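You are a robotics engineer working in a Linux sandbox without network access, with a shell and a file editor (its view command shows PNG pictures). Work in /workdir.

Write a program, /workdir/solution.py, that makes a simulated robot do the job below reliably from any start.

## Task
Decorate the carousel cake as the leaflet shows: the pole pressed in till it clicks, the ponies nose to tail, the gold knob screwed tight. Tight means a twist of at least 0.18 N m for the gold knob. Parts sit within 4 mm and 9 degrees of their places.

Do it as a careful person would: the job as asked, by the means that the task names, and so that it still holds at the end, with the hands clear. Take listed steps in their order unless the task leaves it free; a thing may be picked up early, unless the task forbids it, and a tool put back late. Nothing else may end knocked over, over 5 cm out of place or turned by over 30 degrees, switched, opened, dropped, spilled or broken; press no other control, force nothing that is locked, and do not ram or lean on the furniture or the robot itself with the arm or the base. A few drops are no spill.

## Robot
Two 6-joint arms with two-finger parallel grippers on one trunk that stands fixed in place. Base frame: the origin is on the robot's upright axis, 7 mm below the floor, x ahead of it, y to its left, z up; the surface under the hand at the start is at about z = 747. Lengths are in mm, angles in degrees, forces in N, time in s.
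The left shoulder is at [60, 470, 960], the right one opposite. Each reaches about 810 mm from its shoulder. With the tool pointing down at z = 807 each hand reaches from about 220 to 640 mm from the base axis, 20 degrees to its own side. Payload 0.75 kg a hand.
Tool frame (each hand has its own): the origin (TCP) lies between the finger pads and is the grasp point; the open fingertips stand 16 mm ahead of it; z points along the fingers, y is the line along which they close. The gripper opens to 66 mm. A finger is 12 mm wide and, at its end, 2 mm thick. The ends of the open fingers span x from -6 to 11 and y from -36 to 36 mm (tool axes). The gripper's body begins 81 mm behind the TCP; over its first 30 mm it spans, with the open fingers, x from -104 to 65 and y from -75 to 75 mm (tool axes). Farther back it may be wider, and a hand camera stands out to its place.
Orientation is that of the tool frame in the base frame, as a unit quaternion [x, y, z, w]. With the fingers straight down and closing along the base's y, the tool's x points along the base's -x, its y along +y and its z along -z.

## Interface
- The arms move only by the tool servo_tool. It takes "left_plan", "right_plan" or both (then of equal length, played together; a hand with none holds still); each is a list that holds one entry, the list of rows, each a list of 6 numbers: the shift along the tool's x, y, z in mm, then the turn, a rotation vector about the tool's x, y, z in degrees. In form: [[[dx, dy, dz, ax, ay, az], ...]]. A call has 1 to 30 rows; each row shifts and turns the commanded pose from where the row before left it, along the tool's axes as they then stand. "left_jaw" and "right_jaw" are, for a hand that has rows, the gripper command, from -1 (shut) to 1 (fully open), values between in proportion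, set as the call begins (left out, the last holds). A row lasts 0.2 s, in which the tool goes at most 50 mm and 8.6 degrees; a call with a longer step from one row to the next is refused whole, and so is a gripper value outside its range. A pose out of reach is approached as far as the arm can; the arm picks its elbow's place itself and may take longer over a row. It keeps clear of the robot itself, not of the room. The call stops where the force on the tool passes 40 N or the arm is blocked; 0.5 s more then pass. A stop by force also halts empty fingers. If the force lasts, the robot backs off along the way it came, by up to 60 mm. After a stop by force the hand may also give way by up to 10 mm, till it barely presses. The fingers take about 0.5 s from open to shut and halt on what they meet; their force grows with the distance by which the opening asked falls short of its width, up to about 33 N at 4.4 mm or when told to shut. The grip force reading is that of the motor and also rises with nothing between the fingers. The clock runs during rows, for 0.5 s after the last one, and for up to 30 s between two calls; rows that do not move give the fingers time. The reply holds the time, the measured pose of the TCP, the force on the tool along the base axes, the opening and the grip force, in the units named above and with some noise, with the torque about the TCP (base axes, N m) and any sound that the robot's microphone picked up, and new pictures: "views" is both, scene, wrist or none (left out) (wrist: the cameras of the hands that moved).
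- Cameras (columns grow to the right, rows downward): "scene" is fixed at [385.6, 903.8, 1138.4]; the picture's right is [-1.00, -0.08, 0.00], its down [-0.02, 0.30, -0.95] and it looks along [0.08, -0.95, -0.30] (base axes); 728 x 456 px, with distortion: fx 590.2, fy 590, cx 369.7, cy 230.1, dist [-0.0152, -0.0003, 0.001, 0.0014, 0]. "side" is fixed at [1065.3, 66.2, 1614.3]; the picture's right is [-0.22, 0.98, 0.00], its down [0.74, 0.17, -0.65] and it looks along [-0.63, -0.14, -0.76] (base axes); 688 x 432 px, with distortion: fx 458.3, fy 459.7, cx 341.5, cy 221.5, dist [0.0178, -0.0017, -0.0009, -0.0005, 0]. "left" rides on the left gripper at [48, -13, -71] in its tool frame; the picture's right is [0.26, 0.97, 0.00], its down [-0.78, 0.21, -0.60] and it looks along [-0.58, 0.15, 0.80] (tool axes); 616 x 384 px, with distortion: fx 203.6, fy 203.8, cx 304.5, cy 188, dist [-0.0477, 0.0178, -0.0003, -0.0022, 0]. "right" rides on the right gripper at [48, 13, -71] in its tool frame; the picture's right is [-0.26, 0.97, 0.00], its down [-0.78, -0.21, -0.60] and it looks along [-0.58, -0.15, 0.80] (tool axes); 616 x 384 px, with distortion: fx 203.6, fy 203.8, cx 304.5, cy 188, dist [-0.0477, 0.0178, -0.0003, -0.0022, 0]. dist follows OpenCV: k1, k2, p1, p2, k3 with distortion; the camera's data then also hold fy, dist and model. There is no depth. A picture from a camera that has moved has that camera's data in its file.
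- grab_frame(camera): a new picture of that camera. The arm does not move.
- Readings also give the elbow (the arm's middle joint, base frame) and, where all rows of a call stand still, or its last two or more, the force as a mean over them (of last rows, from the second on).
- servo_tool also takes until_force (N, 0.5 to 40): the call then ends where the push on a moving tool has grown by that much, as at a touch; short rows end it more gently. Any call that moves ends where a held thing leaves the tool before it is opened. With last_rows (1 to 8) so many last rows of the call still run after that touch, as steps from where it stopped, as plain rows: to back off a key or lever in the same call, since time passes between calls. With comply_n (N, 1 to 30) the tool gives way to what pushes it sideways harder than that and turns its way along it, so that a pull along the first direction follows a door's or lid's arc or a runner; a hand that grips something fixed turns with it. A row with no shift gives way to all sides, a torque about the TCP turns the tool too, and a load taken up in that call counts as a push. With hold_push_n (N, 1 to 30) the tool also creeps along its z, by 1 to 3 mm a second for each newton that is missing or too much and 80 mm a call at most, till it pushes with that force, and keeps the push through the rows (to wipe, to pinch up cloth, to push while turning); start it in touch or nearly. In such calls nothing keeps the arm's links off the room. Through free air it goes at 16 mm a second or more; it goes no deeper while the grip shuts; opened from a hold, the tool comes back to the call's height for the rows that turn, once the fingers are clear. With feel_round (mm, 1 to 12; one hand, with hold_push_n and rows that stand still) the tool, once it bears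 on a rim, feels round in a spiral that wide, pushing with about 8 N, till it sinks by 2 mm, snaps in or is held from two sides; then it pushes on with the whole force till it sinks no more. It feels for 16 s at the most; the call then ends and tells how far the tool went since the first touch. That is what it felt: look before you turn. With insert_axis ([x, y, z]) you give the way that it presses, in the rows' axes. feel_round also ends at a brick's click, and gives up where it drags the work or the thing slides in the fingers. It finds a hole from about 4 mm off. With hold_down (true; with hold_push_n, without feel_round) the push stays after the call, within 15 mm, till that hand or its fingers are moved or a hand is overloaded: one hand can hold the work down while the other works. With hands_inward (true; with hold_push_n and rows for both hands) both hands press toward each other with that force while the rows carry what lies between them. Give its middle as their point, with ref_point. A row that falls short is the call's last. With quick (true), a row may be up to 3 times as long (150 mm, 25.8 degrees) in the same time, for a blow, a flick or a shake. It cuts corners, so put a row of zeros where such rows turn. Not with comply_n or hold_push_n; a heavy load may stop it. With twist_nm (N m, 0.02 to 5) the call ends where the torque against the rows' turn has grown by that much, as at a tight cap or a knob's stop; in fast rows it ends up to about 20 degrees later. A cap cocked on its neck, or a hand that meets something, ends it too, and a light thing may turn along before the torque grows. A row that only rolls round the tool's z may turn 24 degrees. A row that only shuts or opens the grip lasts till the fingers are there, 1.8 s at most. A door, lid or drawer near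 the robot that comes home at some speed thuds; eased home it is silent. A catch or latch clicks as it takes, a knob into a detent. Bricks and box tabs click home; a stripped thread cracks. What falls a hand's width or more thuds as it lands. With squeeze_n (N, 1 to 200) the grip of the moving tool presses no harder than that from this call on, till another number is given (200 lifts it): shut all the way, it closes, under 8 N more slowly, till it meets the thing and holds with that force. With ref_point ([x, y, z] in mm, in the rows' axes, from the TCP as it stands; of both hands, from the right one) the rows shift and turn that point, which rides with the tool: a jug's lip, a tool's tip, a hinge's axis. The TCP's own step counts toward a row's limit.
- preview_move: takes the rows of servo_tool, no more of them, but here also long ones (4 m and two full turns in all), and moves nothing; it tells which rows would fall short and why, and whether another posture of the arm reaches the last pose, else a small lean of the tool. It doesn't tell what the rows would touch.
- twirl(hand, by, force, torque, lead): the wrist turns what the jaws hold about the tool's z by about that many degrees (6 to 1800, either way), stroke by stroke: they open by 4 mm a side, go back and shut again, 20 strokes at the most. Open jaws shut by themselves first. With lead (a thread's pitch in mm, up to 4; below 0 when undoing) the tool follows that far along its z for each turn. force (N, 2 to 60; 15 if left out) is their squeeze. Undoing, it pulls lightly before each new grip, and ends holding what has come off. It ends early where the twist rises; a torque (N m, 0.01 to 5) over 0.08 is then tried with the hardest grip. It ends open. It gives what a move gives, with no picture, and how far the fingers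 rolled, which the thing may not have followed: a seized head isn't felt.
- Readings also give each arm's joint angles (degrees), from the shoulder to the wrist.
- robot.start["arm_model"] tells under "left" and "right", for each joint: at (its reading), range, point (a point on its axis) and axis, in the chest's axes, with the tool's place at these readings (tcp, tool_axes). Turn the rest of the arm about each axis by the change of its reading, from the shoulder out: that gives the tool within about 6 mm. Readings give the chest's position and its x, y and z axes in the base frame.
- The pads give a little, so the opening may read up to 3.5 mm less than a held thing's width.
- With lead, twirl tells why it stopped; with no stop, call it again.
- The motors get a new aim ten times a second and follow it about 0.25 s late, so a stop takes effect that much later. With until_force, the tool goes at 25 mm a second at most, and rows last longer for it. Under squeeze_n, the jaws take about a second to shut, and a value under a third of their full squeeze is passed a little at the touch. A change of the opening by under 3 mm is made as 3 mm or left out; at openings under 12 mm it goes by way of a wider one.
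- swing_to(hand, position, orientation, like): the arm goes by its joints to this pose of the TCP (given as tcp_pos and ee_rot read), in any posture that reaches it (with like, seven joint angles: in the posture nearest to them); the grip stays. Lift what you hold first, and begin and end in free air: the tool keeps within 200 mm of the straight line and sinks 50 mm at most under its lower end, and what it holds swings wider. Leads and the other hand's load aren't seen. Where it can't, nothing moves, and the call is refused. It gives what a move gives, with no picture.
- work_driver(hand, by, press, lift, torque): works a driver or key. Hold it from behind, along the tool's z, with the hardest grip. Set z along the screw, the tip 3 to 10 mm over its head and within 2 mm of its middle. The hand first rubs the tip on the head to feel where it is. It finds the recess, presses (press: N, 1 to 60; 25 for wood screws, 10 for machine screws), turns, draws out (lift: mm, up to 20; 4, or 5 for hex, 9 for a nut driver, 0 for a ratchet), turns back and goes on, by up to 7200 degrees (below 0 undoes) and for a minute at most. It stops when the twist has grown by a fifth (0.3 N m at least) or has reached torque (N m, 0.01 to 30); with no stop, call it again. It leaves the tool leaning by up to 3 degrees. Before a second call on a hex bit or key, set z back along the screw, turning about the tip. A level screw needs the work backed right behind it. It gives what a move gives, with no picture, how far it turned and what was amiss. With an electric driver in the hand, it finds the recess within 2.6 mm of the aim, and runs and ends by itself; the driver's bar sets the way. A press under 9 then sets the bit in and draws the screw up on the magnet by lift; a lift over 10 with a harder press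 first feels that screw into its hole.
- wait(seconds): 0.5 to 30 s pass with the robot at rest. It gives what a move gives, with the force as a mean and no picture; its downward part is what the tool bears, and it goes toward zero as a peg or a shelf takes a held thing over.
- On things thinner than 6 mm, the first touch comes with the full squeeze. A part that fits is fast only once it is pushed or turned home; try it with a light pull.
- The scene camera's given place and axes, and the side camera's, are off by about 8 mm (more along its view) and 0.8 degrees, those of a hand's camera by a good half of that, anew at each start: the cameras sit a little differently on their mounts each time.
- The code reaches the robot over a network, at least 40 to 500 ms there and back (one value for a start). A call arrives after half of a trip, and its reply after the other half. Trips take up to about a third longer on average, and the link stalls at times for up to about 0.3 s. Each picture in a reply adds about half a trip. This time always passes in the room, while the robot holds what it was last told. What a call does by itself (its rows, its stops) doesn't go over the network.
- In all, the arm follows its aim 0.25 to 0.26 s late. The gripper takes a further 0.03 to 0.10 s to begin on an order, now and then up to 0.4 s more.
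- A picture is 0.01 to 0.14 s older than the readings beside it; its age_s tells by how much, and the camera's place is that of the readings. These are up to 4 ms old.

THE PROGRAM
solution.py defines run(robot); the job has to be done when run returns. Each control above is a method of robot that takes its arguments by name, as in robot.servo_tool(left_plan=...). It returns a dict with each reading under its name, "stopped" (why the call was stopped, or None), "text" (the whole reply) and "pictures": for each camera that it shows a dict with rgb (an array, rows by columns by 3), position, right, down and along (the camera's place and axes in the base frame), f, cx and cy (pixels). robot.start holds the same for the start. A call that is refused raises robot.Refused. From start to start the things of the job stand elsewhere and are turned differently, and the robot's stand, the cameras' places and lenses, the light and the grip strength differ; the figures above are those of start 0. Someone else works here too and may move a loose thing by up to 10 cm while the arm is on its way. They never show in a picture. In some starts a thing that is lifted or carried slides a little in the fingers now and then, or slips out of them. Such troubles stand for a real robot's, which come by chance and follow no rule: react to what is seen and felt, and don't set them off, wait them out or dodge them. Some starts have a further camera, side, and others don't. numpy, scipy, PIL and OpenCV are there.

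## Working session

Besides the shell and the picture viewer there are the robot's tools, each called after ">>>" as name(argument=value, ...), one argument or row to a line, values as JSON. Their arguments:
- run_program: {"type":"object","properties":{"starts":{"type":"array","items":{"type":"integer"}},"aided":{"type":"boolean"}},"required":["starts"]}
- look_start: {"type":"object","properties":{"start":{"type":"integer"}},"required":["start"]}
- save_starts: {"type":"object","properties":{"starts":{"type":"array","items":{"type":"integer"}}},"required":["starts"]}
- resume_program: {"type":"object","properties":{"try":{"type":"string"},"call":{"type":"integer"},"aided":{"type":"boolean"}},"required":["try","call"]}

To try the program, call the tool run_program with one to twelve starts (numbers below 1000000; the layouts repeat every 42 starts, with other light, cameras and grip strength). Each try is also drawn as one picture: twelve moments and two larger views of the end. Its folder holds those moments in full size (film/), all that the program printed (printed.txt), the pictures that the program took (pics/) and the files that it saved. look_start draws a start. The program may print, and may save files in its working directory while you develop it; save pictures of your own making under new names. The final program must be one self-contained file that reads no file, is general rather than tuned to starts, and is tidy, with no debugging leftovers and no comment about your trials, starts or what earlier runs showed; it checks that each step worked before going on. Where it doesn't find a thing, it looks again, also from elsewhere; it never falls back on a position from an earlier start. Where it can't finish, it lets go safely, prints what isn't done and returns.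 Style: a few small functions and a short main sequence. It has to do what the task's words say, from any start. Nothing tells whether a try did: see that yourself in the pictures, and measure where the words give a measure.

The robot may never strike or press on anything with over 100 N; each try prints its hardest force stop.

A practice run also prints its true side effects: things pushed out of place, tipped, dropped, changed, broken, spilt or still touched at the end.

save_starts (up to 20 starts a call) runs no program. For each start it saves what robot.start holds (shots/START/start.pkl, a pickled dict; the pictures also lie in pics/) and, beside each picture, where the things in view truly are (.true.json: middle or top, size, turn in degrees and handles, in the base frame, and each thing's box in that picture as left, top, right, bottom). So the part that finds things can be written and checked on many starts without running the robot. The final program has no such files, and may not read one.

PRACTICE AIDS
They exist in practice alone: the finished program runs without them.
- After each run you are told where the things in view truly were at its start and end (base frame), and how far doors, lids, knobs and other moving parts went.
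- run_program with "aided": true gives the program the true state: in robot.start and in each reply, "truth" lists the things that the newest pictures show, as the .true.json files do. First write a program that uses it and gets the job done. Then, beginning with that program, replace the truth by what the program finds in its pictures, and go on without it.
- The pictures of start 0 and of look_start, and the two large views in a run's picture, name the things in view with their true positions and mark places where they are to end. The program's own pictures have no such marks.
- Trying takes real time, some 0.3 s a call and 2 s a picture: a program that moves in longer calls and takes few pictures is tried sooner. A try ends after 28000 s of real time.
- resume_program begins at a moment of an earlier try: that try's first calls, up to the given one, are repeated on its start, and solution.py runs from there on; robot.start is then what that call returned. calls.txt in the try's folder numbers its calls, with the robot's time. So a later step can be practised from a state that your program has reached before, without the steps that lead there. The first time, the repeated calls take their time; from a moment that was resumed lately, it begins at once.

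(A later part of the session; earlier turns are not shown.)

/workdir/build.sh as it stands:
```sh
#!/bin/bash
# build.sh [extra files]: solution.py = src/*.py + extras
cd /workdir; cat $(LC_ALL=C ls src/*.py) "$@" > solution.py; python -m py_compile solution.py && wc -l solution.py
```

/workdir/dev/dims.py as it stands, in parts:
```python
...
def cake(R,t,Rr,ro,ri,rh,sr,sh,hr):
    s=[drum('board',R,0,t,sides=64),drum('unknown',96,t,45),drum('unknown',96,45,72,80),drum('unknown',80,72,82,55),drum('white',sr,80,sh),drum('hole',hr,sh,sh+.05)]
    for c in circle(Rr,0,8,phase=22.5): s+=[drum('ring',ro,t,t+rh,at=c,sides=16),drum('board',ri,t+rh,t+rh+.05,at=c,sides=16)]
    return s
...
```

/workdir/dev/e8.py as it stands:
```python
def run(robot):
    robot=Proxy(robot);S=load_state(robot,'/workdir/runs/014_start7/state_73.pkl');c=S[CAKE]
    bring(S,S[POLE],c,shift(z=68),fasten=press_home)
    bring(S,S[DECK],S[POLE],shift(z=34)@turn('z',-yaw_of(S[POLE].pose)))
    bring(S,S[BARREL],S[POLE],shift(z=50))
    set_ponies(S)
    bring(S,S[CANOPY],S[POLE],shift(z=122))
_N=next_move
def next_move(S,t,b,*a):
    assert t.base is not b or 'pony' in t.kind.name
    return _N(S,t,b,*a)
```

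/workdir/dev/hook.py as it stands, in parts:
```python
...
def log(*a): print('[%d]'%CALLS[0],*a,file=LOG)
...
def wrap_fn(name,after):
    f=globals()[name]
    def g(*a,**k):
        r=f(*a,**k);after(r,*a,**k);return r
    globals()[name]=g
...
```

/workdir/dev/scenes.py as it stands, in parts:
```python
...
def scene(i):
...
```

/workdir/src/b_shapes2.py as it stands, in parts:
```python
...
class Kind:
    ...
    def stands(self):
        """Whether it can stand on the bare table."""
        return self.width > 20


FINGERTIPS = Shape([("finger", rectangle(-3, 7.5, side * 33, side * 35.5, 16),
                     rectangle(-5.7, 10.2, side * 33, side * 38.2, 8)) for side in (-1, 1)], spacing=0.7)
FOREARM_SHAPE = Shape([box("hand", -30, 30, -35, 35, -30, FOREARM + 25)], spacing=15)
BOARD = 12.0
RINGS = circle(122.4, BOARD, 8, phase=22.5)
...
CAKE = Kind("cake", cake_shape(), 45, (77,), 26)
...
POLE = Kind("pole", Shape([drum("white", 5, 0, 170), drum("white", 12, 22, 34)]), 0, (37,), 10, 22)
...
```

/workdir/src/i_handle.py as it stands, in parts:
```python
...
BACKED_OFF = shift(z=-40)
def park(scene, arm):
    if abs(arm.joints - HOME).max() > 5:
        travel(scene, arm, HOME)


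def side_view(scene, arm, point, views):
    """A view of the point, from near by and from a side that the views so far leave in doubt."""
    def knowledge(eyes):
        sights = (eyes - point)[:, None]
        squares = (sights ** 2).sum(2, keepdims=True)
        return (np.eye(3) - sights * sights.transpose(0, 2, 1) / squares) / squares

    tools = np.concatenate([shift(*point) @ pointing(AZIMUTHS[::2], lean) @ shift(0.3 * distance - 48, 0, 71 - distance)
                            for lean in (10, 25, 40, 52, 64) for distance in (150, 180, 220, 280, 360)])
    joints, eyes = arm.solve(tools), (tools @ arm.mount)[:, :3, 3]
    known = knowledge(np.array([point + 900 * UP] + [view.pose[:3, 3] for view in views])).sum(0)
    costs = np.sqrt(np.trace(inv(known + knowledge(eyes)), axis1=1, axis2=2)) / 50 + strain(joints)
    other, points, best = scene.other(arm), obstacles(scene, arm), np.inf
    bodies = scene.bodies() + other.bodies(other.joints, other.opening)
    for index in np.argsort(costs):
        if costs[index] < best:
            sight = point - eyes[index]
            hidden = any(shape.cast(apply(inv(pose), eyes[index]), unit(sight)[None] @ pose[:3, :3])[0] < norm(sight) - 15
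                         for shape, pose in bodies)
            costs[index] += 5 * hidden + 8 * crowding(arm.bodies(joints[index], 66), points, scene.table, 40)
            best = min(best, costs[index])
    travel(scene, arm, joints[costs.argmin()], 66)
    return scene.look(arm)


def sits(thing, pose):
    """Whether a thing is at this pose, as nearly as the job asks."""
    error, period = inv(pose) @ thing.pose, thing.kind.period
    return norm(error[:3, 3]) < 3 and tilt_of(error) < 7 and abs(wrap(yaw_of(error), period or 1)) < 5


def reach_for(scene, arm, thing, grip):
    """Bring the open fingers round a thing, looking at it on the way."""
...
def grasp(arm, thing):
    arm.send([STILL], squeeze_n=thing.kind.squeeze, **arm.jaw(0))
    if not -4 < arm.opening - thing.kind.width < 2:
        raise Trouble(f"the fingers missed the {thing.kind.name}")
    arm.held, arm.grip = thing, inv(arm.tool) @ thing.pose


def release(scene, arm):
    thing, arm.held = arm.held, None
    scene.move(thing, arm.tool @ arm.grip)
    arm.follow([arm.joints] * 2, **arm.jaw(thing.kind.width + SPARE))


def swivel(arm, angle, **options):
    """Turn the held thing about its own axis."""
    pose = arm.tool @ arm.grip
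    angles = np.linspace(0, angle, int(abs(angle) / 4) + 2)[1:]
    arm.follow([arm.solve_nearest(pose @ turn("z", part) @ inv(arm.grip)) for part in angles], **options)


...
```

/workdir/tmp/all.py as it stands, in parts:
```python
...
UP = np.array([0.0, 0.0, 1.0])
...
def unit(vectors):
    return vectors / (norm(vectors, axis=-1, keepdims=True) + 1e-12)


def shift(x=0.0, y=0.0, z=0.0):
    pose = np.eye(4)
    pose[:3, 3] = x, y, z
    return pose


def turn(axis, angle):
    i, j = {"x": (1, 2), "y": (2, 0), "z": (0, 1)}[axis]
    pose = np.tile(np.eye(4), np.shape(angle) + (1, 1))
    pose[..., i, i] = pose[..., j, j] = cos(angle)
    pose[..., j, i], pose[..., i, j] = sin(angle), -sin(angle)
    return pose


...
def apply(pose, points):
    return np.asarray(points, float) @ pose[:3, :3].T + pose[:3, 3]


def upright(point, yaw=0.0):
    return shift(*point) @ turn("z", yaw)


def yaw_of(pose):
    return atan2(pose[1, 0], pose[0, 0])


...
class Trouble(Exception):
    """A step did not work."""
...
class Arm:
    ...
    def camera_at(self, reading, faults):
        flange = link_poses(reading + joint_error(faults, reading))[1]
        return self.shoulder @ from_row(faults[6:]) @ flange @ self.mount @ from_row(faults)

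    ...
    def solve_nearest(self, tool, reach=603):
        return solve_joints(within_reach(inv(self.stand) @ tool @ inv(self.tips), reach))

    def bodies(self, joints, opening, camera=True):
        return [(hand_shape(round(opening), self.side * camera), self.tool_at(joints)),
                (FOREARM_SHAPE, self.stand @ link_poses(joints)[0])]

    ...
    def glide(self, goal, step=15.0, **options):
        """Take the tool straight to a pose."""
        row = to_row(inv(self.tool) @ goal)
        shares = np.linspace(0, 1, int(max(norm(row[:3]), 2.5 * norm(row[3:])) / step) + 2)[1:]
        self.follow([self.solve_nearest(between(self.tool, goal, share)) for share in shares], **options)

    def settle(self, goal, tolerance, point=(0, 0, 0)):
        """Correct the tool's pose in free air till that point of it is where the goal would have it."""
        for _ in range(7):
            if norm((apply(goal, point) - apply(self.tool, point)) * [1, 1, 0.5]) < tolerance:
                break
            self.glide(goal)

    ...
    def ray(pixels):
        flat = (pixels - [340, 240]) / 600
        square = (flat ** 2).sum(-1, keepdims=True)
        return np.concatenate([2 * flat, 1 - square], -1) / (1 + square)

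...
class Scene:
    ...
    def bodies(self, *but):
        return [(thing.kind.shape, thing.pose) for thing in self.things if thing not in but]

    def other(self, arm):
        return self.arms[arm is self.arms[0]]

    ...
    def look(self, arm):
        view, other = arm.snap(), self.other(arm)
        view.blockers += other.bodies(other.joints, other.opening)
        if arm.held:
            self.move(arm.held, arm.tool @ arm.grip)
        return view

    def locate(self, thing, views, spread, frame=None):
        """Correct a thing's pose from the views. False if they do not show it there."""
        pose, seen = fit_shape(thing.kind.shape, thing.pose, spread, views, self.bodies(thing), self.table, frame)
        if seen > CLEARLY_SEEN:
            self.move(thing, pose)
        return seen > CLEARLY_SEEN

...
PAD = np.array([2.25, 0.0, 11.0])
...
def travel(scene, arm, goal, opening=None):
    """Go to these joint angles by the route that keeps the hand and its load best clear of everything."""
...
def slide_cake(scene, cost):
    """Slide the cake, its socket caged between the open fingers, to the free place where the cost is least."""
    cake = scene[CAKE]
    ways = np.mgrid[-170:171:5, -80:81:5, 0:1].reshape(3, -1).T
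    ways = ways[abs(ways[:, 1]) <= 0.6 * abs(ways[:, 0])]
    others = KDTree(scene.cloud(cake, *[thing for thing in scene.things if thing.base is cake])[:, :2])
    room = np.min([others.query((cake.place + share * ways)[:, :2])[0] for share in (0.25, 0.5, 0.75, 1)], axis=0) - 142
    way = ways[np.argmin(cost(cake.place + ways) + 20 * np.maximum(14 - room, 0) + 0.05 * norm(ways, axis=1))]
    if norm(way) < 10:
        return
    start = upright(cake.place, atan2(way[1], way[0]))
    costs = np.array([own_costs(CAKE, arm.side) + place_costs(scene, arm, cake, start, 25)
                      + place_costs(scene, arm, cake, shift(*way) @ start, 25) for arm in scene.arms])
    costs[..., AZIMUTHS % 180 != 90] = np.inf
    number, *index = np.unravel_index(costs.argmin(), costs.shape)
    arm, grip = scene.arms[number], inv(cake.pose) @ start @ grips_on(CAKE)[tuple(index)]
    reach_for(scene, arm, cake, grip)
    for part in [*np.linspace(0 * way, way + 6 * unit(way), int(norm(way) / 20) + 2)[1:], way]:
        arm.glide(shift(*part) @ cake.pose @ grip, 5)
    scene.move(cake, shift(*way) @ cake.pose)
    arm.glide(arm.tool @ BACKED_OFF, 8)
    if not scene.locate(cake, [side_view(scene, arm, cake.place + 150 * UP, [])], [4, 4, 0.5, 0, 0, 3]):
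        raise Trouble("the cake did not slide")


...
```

View /workdir/tmp/a.png

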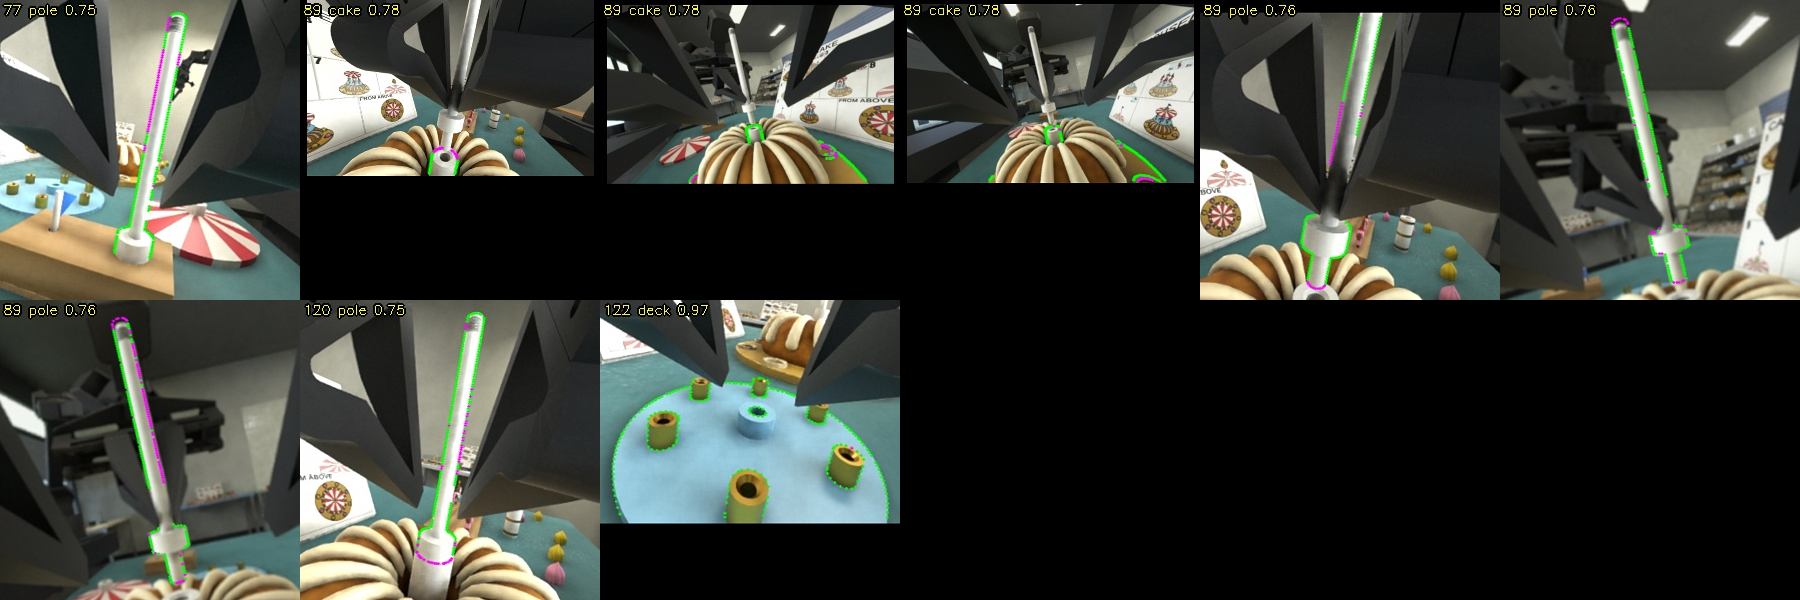

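```bash
cd /workdir && python - <<'E'
from dev.ed import sub
s=open('src/i_handle.py').read()
a,b=s.index('def side_view'),s.index('def sits')
open('dev/observer.py','w').write('\n'+s[a:b]+'''
def cross_check(r,scene,arm,base,seat):
    t=arm.held;o=scene.other(arm);V=[]
    if t.kind.depth<5 or base is scene.ground: return
    class own: pose=arm.camera_at(arm.reading,arm.faults)
    V=[side_view(scene,o,apply(base.pose@seat,[0,0,t.kind.depth]),[own])];park(scene,o)
    pb,sb=_F(base.kind.shape,base.pose,[1.5,1.5,1,.5,.5,1],V,scene.bodies(base),scene.table);pt,st=_F(t.kind.shape,t.pose,[1.5,1.5,1,1.5,1.5,2],V,scene.bodies(t),scene.table)
    m=apply(seat,[0,0,t.kind.depth]);d=pt[:3,3]-t.place-(apply(pb,m)-apply(base.pose,m));ray=unit((t.place-V[0].pose[:3,3])*[1,1,0])
    log('  CROSS %.2f %.2f across %.1f'%(sb,st,np.cross(ray,d)[2]),'angle to own %.0f'%np.degrees(np.arccos(ray@unit((t.place-own.pose[:3,3])*[1,1,0]))),d,'yaw %.1f'%yaw_of(inv(t.pose)@pt))
wrap_fn('aim',cross_check)
''')
s=s[:a]+s[b:]
a=s.index('def aim')
s=s[:a]+'''def locate_base(scene, base, views):
    lean = 0 if base.kind is CAKE else 0.5
    if not scene.locate(base, views, [1.5, 1.5, 0.7, lean, lean, 1.5 * bool(base.kind.period)]):
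        raise Trouble(f"the {base.kind.name} is not where it was")


def look_ahead(scene, arm, base, mouth, grip):
    """See from two sides where the base is, before a wide thing in the hand hides it."""
    views = []
    for angle in (-40 * arm.side, 0):
        travel(scene, arm, arm.solve_nearest(mouth @ upright(20 * UP, angle) @ grip, 595), 66)
        views.append(scene.look(arm))
    locate_base(scene, base, views)


def aim(scene, arm, base, seat):
    """See where the base is and how the thing lies in the fingers."""
    thing, views = arm.held, [scene.look(arm)]
    pads = upright(apply(arm.tool, PAD), yaw_of(arm.tool @ turn("z", 90)))
    if not scene.locate(thing, views, [1.5, 1, 0.7, 1.5, 1.5, 3 * bool(thing.kind.period)], pads):
        raise Trouble(f"the {thing.kind.name} is not in the fingers")
    arm.grip = inv(arm.tool) @ thing.pose
    if base is not scene.ground and not thing.kind.wide:
        locate_base(scene, base, views)


def lower(arm, goal, pushes):
    """Lower the held thing to a pose, pushing a little harder at each try. Gives how far it stays above."""
    for push in pushes:
        arm.glide(goal @ inv(arm.grip), 3, push=push)
        gap = (inv(goal) @ arm.tool @ arm.grip)[2, 3]
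        if gap < 1:
            break
    return gap


def set_down(scene, arm, base, seat):
    """Carry the held thing over its seat on the base and lower it there."""
    thing = arm.held
    depth = 0 if base is scene.ground else thing.kind.depth
    pushes = [push for push in (0.5, 1.5, 2.5, 4) if push <= thing.kind.squeeze / 2]

    def above(height):
        return base.pose @ seat @ shift(z=height)

    def hover(height, tolerance):
        arm.settle(above(depth + height) @ inv(arm.grip), tolerance, arm.grip[:3, 3])

    arm.glide(shift(z=35) @ arm.tool, 8)
    thing.base = None
    travel(scene, arm, arm.solve_nearest(above(depth + 20) @ inv(arm.grip)))
    for attempt in range(4):
        hover(12, 3)
        aim(scene, arm, base, seat)
        hover(4, 0.9)
        if lower(arm, above(max(depth - 9, 0)), pushes) < 3:
            break
    else:
        raise Trouble(f"the {thing.kind.name} does not go into its place")
    for height in np.arange(0, depth - 9, 20)[::-1]:
        gap = lower(arm, above(height), pushes)
    thing.base = base


def bring(scene, thing, base, seat, relays=(), fasten=None):
    """Move a thing, in as many moves as it takes, till it is seen at its seat on the base."""
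    for _ in range(5):
        arm, grip, holder, pose = next_move(scene, thing, base, base.pose @ seat, relays)
        stays, spot = norm(pose[:3, 3] - thing.place) < 3, inv(holder.pose) @ pose
        park(scene, scene.other(arm))
        if thing.kind.wide and holder is base and not stays:
            look_ahead(scene, arm, base, pose @ shift(z=thing.kind.depth), grip)
        reach_for(scene, arm, thing, grip)
        grasp(arm, thing)
        if stays:
            swivel(arm, yaw_of(inv(thing.pose) @ pose))
        else:
            set_down(scene, arm, holder, spot)
        if fasten and holder is base:
            fasten(scene, arm)
        release(scene, arm)
        arm.glide(arm.tool @ BACKED_OFF, 8)
        seen = scene.locate(thing, [scene.look(arm)], [1, 1, 1, 1.5, 1.5, 3 * bool(thing.kind.period)])
        if seen and sits(thing, base.pose @ seat):
            return
    raise Trouble(f"the {thing.kind.name} is not in its place")
'''
open('src/i_handle.py','w').write(s)
sub('src/b_shapes2.py','''        return self.width > 20
''','''        return self.width > 20

    @property
    def wide(self):
        """Whether it hides what is under it from the hand that holds it."""
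        return self.shape.size[0] > 100
''')
sub('src/j_*','''    if not scene.locate(cake, [side_view(scene, arm, cake.place + 150 * UP, [])], [4, 4, 0.5, 0, 0, 3]):''','''    arm.glide(shift(z=100) @ arm.tool)
    if not scene.locate(cake, [scene.look(arm)], [4, 4, 0.5, 0, 0, 3]):''')
sub('dev/e8.py',"014_start7/state_73.pkl","019_start7/state_120.pkl")
sub('dev/e8.py',"    bring(S,S[POLE],c,shift(z=68),fasten=press_home)\n","")
E
./build.sh dev/hook.py dev/observer.py dev/e8.py; grep -c . runs/019*/calls.txt; grep -n grab runs/019*/calls.txt | tail -5
```

```text
1363 solution.py
135
120:120 207.1 s grab_frame
122:122 212.1 s grab_frame
130:130 223.6 s grab_frame
132:132 228.6 s grab_frame
134:134 230.2 s grab_frame
```

>>> resume_program(
  try="019_start7",
  call=120,
)

```text
start 7: the program crashed; ended at 579 s after 227 calls; force stops 0; side effects: none; picture: runs/020_start7/film.png
truly, at the start (base frame, mm): carousel ring cake middle [468.0, -72.0, 791.0], turned -91.0 degrees; carousel deck middle [496.0, 183.0, 754.0], turned -76.0 degrees; carousel barrel middle [412.0, -391.0, 782.0], turned -57.0 degrees; white sugar pony middle [543.0, -287.0, 791.0], turned -84.0 degrees; pink sugar pony middle [495.0, -371.0, 791.0], turned -84.0 degrees; white sugar pony middle [559.0, -443.0, 791.0], turned -84.0 degrees; pink sugar pony middle [551.0, -365.0, 791.0], turned -84.0 degrees; white sugar pony middle [503.0, -448.0, 791.0], turned -84.0 degrees; pink sugar pony middle [488.0, -293.0, 791.0], turned -84.0 degrees; striped canopy middle [296.0, 185.0, 764.0], turned -86.0 degrees; blue flag middle [421.0, 304.0, 777.0], turned -93.0 degrees; pink meringue middle [347.0, -261.0, 760.0], turned -161.0 degrees; yellow meringue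 middle [276.0, -129.0, 760.0], turned -5.0 degrees; pink meringue middle [528.0, -550.0, 760.0], turned -118.0 degrees; yellow meringue middle [308.0, -430.0, 760.0], turned 88.0 degrees; pink meringue middle [463.0, -573.0, 760.0], turned 33.0 degrees
truly, at the end (base frame, mm): carousel ring cake middle [466.0, -69.0, 791.0], turned -90.0 degrees; carousel deck middle [466.0, -69.0, 856.0], turned 55.0 degrees; carousel barrel middle [467.0, -68.0, 900.0], turned -175.0 degrees; white sugar pony middle [468.0, -121.0, 858.0], turned 13.0 degrees; pink sugar pony middle [409.0, -62.0, 891.0], turned -110.0 degrees; white sugar pony middle [432.0, -112.0, 892.0], turned -99.0 degrees; pink sugar pony middle [548.0, -367.0, 791.0], turned -84.0 degrees; white sugar pony middle [439.0, -17.0, 891.0], turned -161.0 degrees; pink sugar pony middle [492.0, -22.0, 891.0], turned 139.0 degrees; striped canopy middle [296.0, 185.0, 764.0], turned -86.0 degrees; blue flag middle [423.0, 304.0, 777.0], turned -93.0 degrees; pink meringue middle [347.0, -261.0, 760.0], turned -161.0 degrees; yellow meringue middle [354.0, -114.0, 772.0], turned -162.0 degrees; pink meringue middle [528.0, -550.0, 760.0], turned -118.0 degrees; yellow meringue middle [308.0, -430.0, 760.0], turned 88.0 degrees; pink meringue middle [463.0, -573.0, 760.0], turned 33.0 degrees
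Traceback (most recent call last):
  File "solution.py", line 1358, in run
    set_ponies(S)
    ~~~~~~~~~~^^^
  File "solution.py", line 1248, in set_ponies
    bring(scene, pony, deck, upright(SOCKETS[socket], 60 * socket + 90))
    ~~~~~^^^^^^^^^^^^^^^^^^^^^^^^^^^^^^^^^^^^^^^^^^^^^^^^^^^^^^^^^^^^^^^
  File "solution.py", line 1301, in g
    r=f(*a,**k);after(r,*a,**k);return r
  File "solution.py", line 1164, in bring
    reach_for(scene, arm, thing, grip)
    ~~~~~~~~~^^^^^^^^^^^^^^^^^^^^^^^^^
  File "solution.py", line 1067, in reach_for
    raise Trouble(f"the {thing.kind.name} is not where it was")
<run_path>.Trouble: the white pony is not where it was
```

```bash
cd /workdir; ./lg '020*' 0 9999 'settle [123]|STATE|glide \{\}' | head -100
```

```text
[121] PLAN deck 2 cost 4.3 left lean 42 h 14 from [493. 186. 744.] to pole [465. -67. 847.] turn 16
[125] locate pole 2 seen 0.8 d [-0.3 1.2 -0.9] dtilt 0.6 at [464.3 -65.8 811.8] tilt 0.1 yaw 43.5
[127] locate deck 1 seen 0.9 d [1.3 -0.6 0.5] dtilt 0.0 at [494.2 185.1 744.4] tilt 0.0 yaw -15.8
[135] grasp opening 23.1
[138] locate deck 1 seen 0.7 d [-0.2 0.0 0.4] dtilt 0.1 at [463.4 -65.5 994.0] tilt 1.4 yaw 0.2
[141] CROSS 0.0 0.9 across 0.2 angle to own 73 [0.8 0.3 -1.3] yaw -0.1
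[144] settle 0.9 calls 3 err [-0.0 0.1 -0.9]
[145] glide {'push': 0.5} err [-0.3 -0.1 1.6] F [4.5, -6.8, 3.0] open 23.1
[146] glide {'push': 1.5} err [-0.5 0.0 1.4] F [3.3, -2.2, -1.8] open 23.1
[147] glide {'push': 2.5} err [-0.1 0.4 -2.6] F [9.5, -11.2, 0.8] open 23.1
[148] glide {'push': 0.5} err [-0.2 0.2 -0.7] F [8.6, -9.4, 1.7] open 23.1
[149] glide {'push': 0.5} err [-0.4 -0.1 4.0] F [-0.5, 0.5, 2.7] open 23.1
[150] glide {'push': 1.5} err [-0.2 0.0 -1.2] F [-5.4, 5.9, -0.6] open 23.1
[151] glide {'push': 0.5} err [0.1 -1.0 3.4] F [0.1, -1.7, 4.5] open 23.1
[152] glide {'push': 1.5} err [0.4 -0.2 3.0] F [5.1, -5.2, 0.2] open 23.1
[153] glide {'push': 2.5} err [-0.3 0.2 -0.3] F [6.7, -8.1, 2.1] open 23.1
[154] glide {'push': 0.5} err [0.4 -0.9 0.6] F [2.5, -2.0, 2.4] open 23.1
[155] glide {'push': 0.5} err [-0.0 -0.8 2.4] F [0.8, 0.0, 2.8] open 23.1
[156] glide {'push': 1.5} err [-0.1 -0.6 2.] F [2.6, -0.5, 1.8] open 23.1
[157] glide {'push': 2.5} err [0.0 -0.0 1.0] F [-0.3, 0.3, 2.0] open 23.1
[158] glide {'push': 4} err [0.0 -0.0 0.5] F [4.7, -4.8, 2.9] open 23.1
[159] glide {'push': 0.5} err [0.6 -1.1 2.4] F [-0.3, -0.1, 3.7] open 23.1
[160] glide {'push': 1.5} err [0.7 -0.8 2.1] F [7.4, -7.8, -2.1] open 23.1
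[161] glide {'push': 2.5} err [0.1 0.1 0.3] F [-0.7, 1.8, -1.0] open 23.1
[162] glide {'push': 0.5} err [0.9 -0.8 1.0] F [-1.7, 2.6, 2.2] open 23.1
[163] glide {'push': 1.5} err [0.6 -1.0 1.1] F [8.8, -8.9, -2.3] open 23.1
[164] glide {'push': 2.5} err [0.7 -1.0 1.1] F [9.1, -10.9, -0.6] open 23.1
[165] glide {'push': 4} err [0.3 -0.5 1.1] F [1.5, -0.7, -0.1] open 23.1
[168] locate deck 1 seen 0.9 d [-0.7 -0.3 -0.0] dtilt 0.5 at [464.0 -66.7 847.] tilt 0.2 yaw -0.4
[168] sits True [-0.3 -0.9 1.1 -0.1 0.0 -0.4]
[168] PLAN barrel 2 cost 2.6 right lean 21 h 56 from [411. -388. 745.] to pole [464. -66. 862.] turn 133
[171] locate barrel 1 seen 0.7 d [-0.5 0.7 -0.7] dtilt 0.0 at [410.4 -387.6 743.9] tilt 0.0 yaw 0.0
[176] grasp opening 28.1
[180] locate barrel 1 seen 0.9 d [2.3 0.7 -0.8] dtilt 1.4 at [467.9 -65.8 994.9] tilt 1.0 yaw 133.6
[180] locate pole 1 seen 0.9 d [0.2 0.0 -0.] dtilt 0.1 at [464.6 -65.7 811.8] tilt 0.2 yaw 43.5
[183] CROSS 0.9 0.7 across -0.2 angle to own 118 [-0.4 3.3 1.3] yaw -0.1
[188] settle 0.9 calls 5 err [-0.6 0.0 -0.8]
[189] glide {'push': 0.5} err [0.0 0.3 0.0] F [13.1, 15.1, 5.6] open 27.7
[190] glide {'push': 0.5} err [0.2 0.0 -0.7] F [13.5, 13.0, 5.0] open 27.7
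[191] glide {'push': 0.5} err [0.2 -0.1 -1.7] F [13.7, 13.4, 3.5] open 27.7
[192] glide {'push': 0.5} err [0.2 -0.4 -2.3] F [9.6, 10.5, 4.1] open 27.1
[193] glide {'push': 0.5} err [0.1 -0.3 0.7] F [3.3, 4.2, 4.1] open 27.1
[194] glide {'push': 0.5} err [-0.0 -0.5 2.3] F [-1.2, 0.1, 5.4] open 27.1
[195] glide {'push': 1.5} err [-0.0 -0.6 0.3] F [4.9, 4.4, 1.6] open 27.1
[196] glide {'push': 0.5} err [-0.0 -0.3 1.2] F [-0.7, -0.2, 4.7] open 27.1
[197] glide {'push': 1.5} err [-0.1 -0.5 1.1] F [2.1, 3.1, -0.5] open 27.1
[198] glide {'push': 2.5} err [0.0 -0.2 -1.0] F [5.7, 5.9, 2.7] open 27.1
[201] locate barrel 1 seen 0.9 d [-1.0 -0.6 2.0] dtilt 1.1 at [463.6 -66.4 862.8] tilt 0.8 yaw 133.5
[201] sits True [-1.3 0.1 0.9 -0.7 -0.8 90.0]
[201] PLAN white pony 2 cost 2.7 right lean 21 h 70 from [502. -442. 750.] to deck [518. -67. 851.] turn 174
[203] locate white pony 1 seen 0.9 d [-0.0 -0.6 0.0] dtilt 0.5 at [501.9 -442.8 749.9] tilt 2.6 yaw -83.6
[210] grasp opening 3.6
[216] locate white pony 1 seen 0.8 d [0.4 -1.0 0.0] dtilt 0.9 at [517.7 -69.3 872.9] tilt 1.9 yaw 89.8
[216] locate deck 1 seen 0.9 d [-0.1 0.8 -0.9] dtilt 0.1 at [464.1 -65.7 846.0] tilt 0.4 yaw -0.6
[219] CROSS 0.9 0.7 across 0.3 angle to own 152 [0.3 0.1 0.3] yaw -0.6
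[220] settle 0.9 calls 1 err [0.2 -0.3 -0.0]
[221] glide {'push': 0.5} err [0.0 -0.4 1.3] F [4.1, 2.6, 2.4] open 3.6
[222] glide {'push': 1.5} err [-0.8 -1.1 -0.0] F [-10.6, -7.8, -0.9] open 3.6
[223] glide {'push': 0.5} err [-0.0 -0.6 1.3] F [-4.2, -3.5, 1.0] open 3.6
[224] glide {'push': 1.5} err [0.7 0.0 0.1] F [3.4, 2.4, 4.4] open 3.6
[227] locate white pony 1 seen 0.9 d [0.2 0.7 0.2] dtilt 0.8 at [519.0 -65.5 850.2] tilt 0.3 yaw 89.8
[227] sits True [0.8 -0.9 0.3 0.0 -0.6 0.3]
[227] PLAN pink pony 2 cost 3.1 right lean 35 h 71 from [494. -364. 750.] to deck [492. -19. 850.] turn -127
[229] locate pink pony 1 seen 0.8 d [-0.4 -0.9 0.] dtilt 0.1 at [493.6 -365.4 749.6] tilt 3.3 yaw -84.8
[233] grasp opening 3.6
[237] locate pink pony 1 seen 0.8 d [0.4 -0.5 0.0] dtilt 0.9 at [490.7 -20.3 876.9] tilt 2.2 yaw 150.1
[237] locate deck 1 seen 0.9 d [0.5 -0.0 -0.5] dtilt 0.3 at [464.6 -65.8 845.5] tilt 0.3 yaw -0.6
[240] CROSS 0.9 0.6 across -0.2 angle to own 90 [-0.1 0.1 -0.6] yaw -1.7
[247] settle 0.9 calls 7 err [1.3 0.3 2.3]
[248] glide {'push': 0.5} err [-1.2 0.1 -0.8] F [2.0, 1.8, 4.0] open 3.6
[249] glide {'push': 0.5} err [-1.1 0.5 1.1] F [-1.1, 0.3, 3.2] open 3.6
[250] glide {'push': 1.5} err [-2.0 0.5 -3.0] F [9.1, 12.0, 2.4] open 3.6
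[253] locate pink pony 1 seen 0.7 d [0.6 -0.5 2.2] dtilt 6.3 at [490.8 -19.3 848.5] tilt 5.8 yaw 149.3
[253] sits True [1.1 0.6 -0.8 0.3 5.8 -0.1]
[253] PLAN pink pony 2 cost 2.7 right lean 14 h 70 from [486. -287. 750.] to deck [491. -113. 850.] turn 113
[255] locate pink pony 1 seen 0.8 d [-0.0 -0.5 -0.0] dtilt 0.7 at [485.4 -287.6 749.5] tilt 3.6 yaw -83.9
[264] grasp opening 3.6
[268] locate pink pony 1 seen 0.8 d [-1.2 -0.8 0.3] dtilt 1.2 at [491.0 -115.3 874.6] tilt 1.6 yaw 28.8
[268] locate deck 1 seen 0.8 d [0.1 -0.5 0.0] dtilt 0.1 at [464.8 -66.3 845.6] tilt 0.4 yaw 1.5
[271] CROSS 0.9 0.9 across -0.0 angle to own 15 [-0.1 -0.0 -1.0] yaw -0.7
[275] settle 0.9 calls 4 err [0.1 -0.6 -0.7]
[276] glide {'push': 0.5} err [1.0 0.7 2.7] F [2.6, 0.5, 3.9] open 3.6
[277] glide {'push': 1.5} err [-0.0 0.0 -0.9] F [2.4, 2.2, 3.7] open 3.6
[278] glide {'push': 0.5} err [0.7 0.8 2.7] F [1.6, 2.4, 2.8] open 3.6
[279] glide {'push': 1.5} err [-0.2 1.3 0.8] F [0.8, 1.4, 3.6] open 3.6
[282] locate pink pony 1 seen 0.8 d [1.3 -0.0 0.7] dtilt 5.2 at [494.1 -111.1 851.3] tilt 5.4 yaw 31.6
[282] sits True [1.5 0.5 1.6 0.7 5.0 0.1]
[282] PLAN white pony 2 cost 2.7 right lean 21 h 70 from [558. -436. 750.] to deck [437. -20. 850.] turn -65
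[284] locate white pony 1 seen 0.8 d [-2.2 -0.6 -0.3] dtilt 1.1 at [555.7 -436.9 749.3] tilt 3.9 yaw -83.7
[293] grasp opening 3.6
[296] locate white pony 1 seen 0.7 d [-0.4 -0.7 0.1] dtilt 0.9 at [437.1 -20.8 877.8] tilt 2.7 yaw -148.8
[296] locate deck 1 seen 0.9 d [0.1 0.0 -0.2] dtilt 0.1 at [464.9 -66.3 845.3] tilt 0.4 yaw 2.9
[299] CROSS 0.9 0.7 across 0.5 angle to own 89 [0.5 0.2 -0.7] yaw 0.4
[304] settle 0.9 calls 5 err [-0.2 0.1 -1.1]
[305] glide {'push': 0.5} err [-0.3 -0.3 0.1] F [-1.7, -4.7, -0.2] open 3.6
[306] glide {'push': 0.5} err [0.6 1.0 2.3] F [1.7, 2.5, 3.0] open 3.6
[307] glide {'push': 1.5} err [-1.1 -1.2 -1.3] F [-8.3, -14.9, -1.3] open 3.6
[310] locate white pony 1 seen 0.8 d [0.5 1.4 1.5] dtilt 6.9 at [435.0 -20.8 849.5] tilt 6.2 yaw -147.5
[310] sits True [0.4 -0.4 0.1 -0.6 6.4 -0.2]
[310] PLAN white pony 2 cost 2.7 right lean 14 h 70 from [541. -281. 750.] to deck [440. -114. 850.] turn 57
```

```bash
cd /workdir && ls && wc -l src/* dev/* && cat src/a_geometry.py src/b_shapes.py src/b_shapes2.py
```

```text
__pycache__
build.sh
data
dev
lay.py
lg
mont.py
pics
runs
shots
solution.py
src
start0
tmp
    131 src/a_geometry.py
    114 src/b_shapes.py
    116 src/b_shapes2.py
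    176 src/c_vision.py
    140 src/d_arm.py
     88 src/e_calibrate.py
    146 src/f_scene.py
     75 src/g_plan.py
     55 src/h_route.py
    136 src/i_handle.py
     71 src/j_job.py
      0 dev/__pycache__
     10 dev/c1.py
     13 dev/c2.py
     14 dev/c3.py
     49 dev/c4.py
      9 dev/c5.py
     56 dev/cal.py
     24 dev/cal2.py
     74 dev/dims.py
     22 dev/dims2.py
     17 dev/dims3.py
     25 dev/e1.py
     41 dev/e2.py
     16 dev/e3.py
     50 dev/e4.py
     38 dev/e5.py
     22 dev/e6.py
     13 dev/e7.py
     10 dev/e8.py
     12 dev/e9.py
      2 dev/ed.py
     15 dev/f1.py
     40 dev/fit1.py
     69 dev/hook.py
     21 dev/jsim.py
     37 dev/jtune.py
     58 dev/kin.py
     14 dev/lib.py
     36 dev/observer.py
     18 dev/p1.py
      9 dev/p2.py
     30 dev/p3.py
     12 dev/plot.py
     11 dev/rect.py
      9 dev/replay.py
     17 dev/scenes.py
     69 dev/sfm.py
      9 dev/show.py
     17 dev/stiff.py
     10 dev/sub.py
      8 dev/t1.py
     10 dev/t2.py
      4 dev/t3.py
     19 dev/top.py
   2307 totalwc: dev/__pycache__: Is a directory
```

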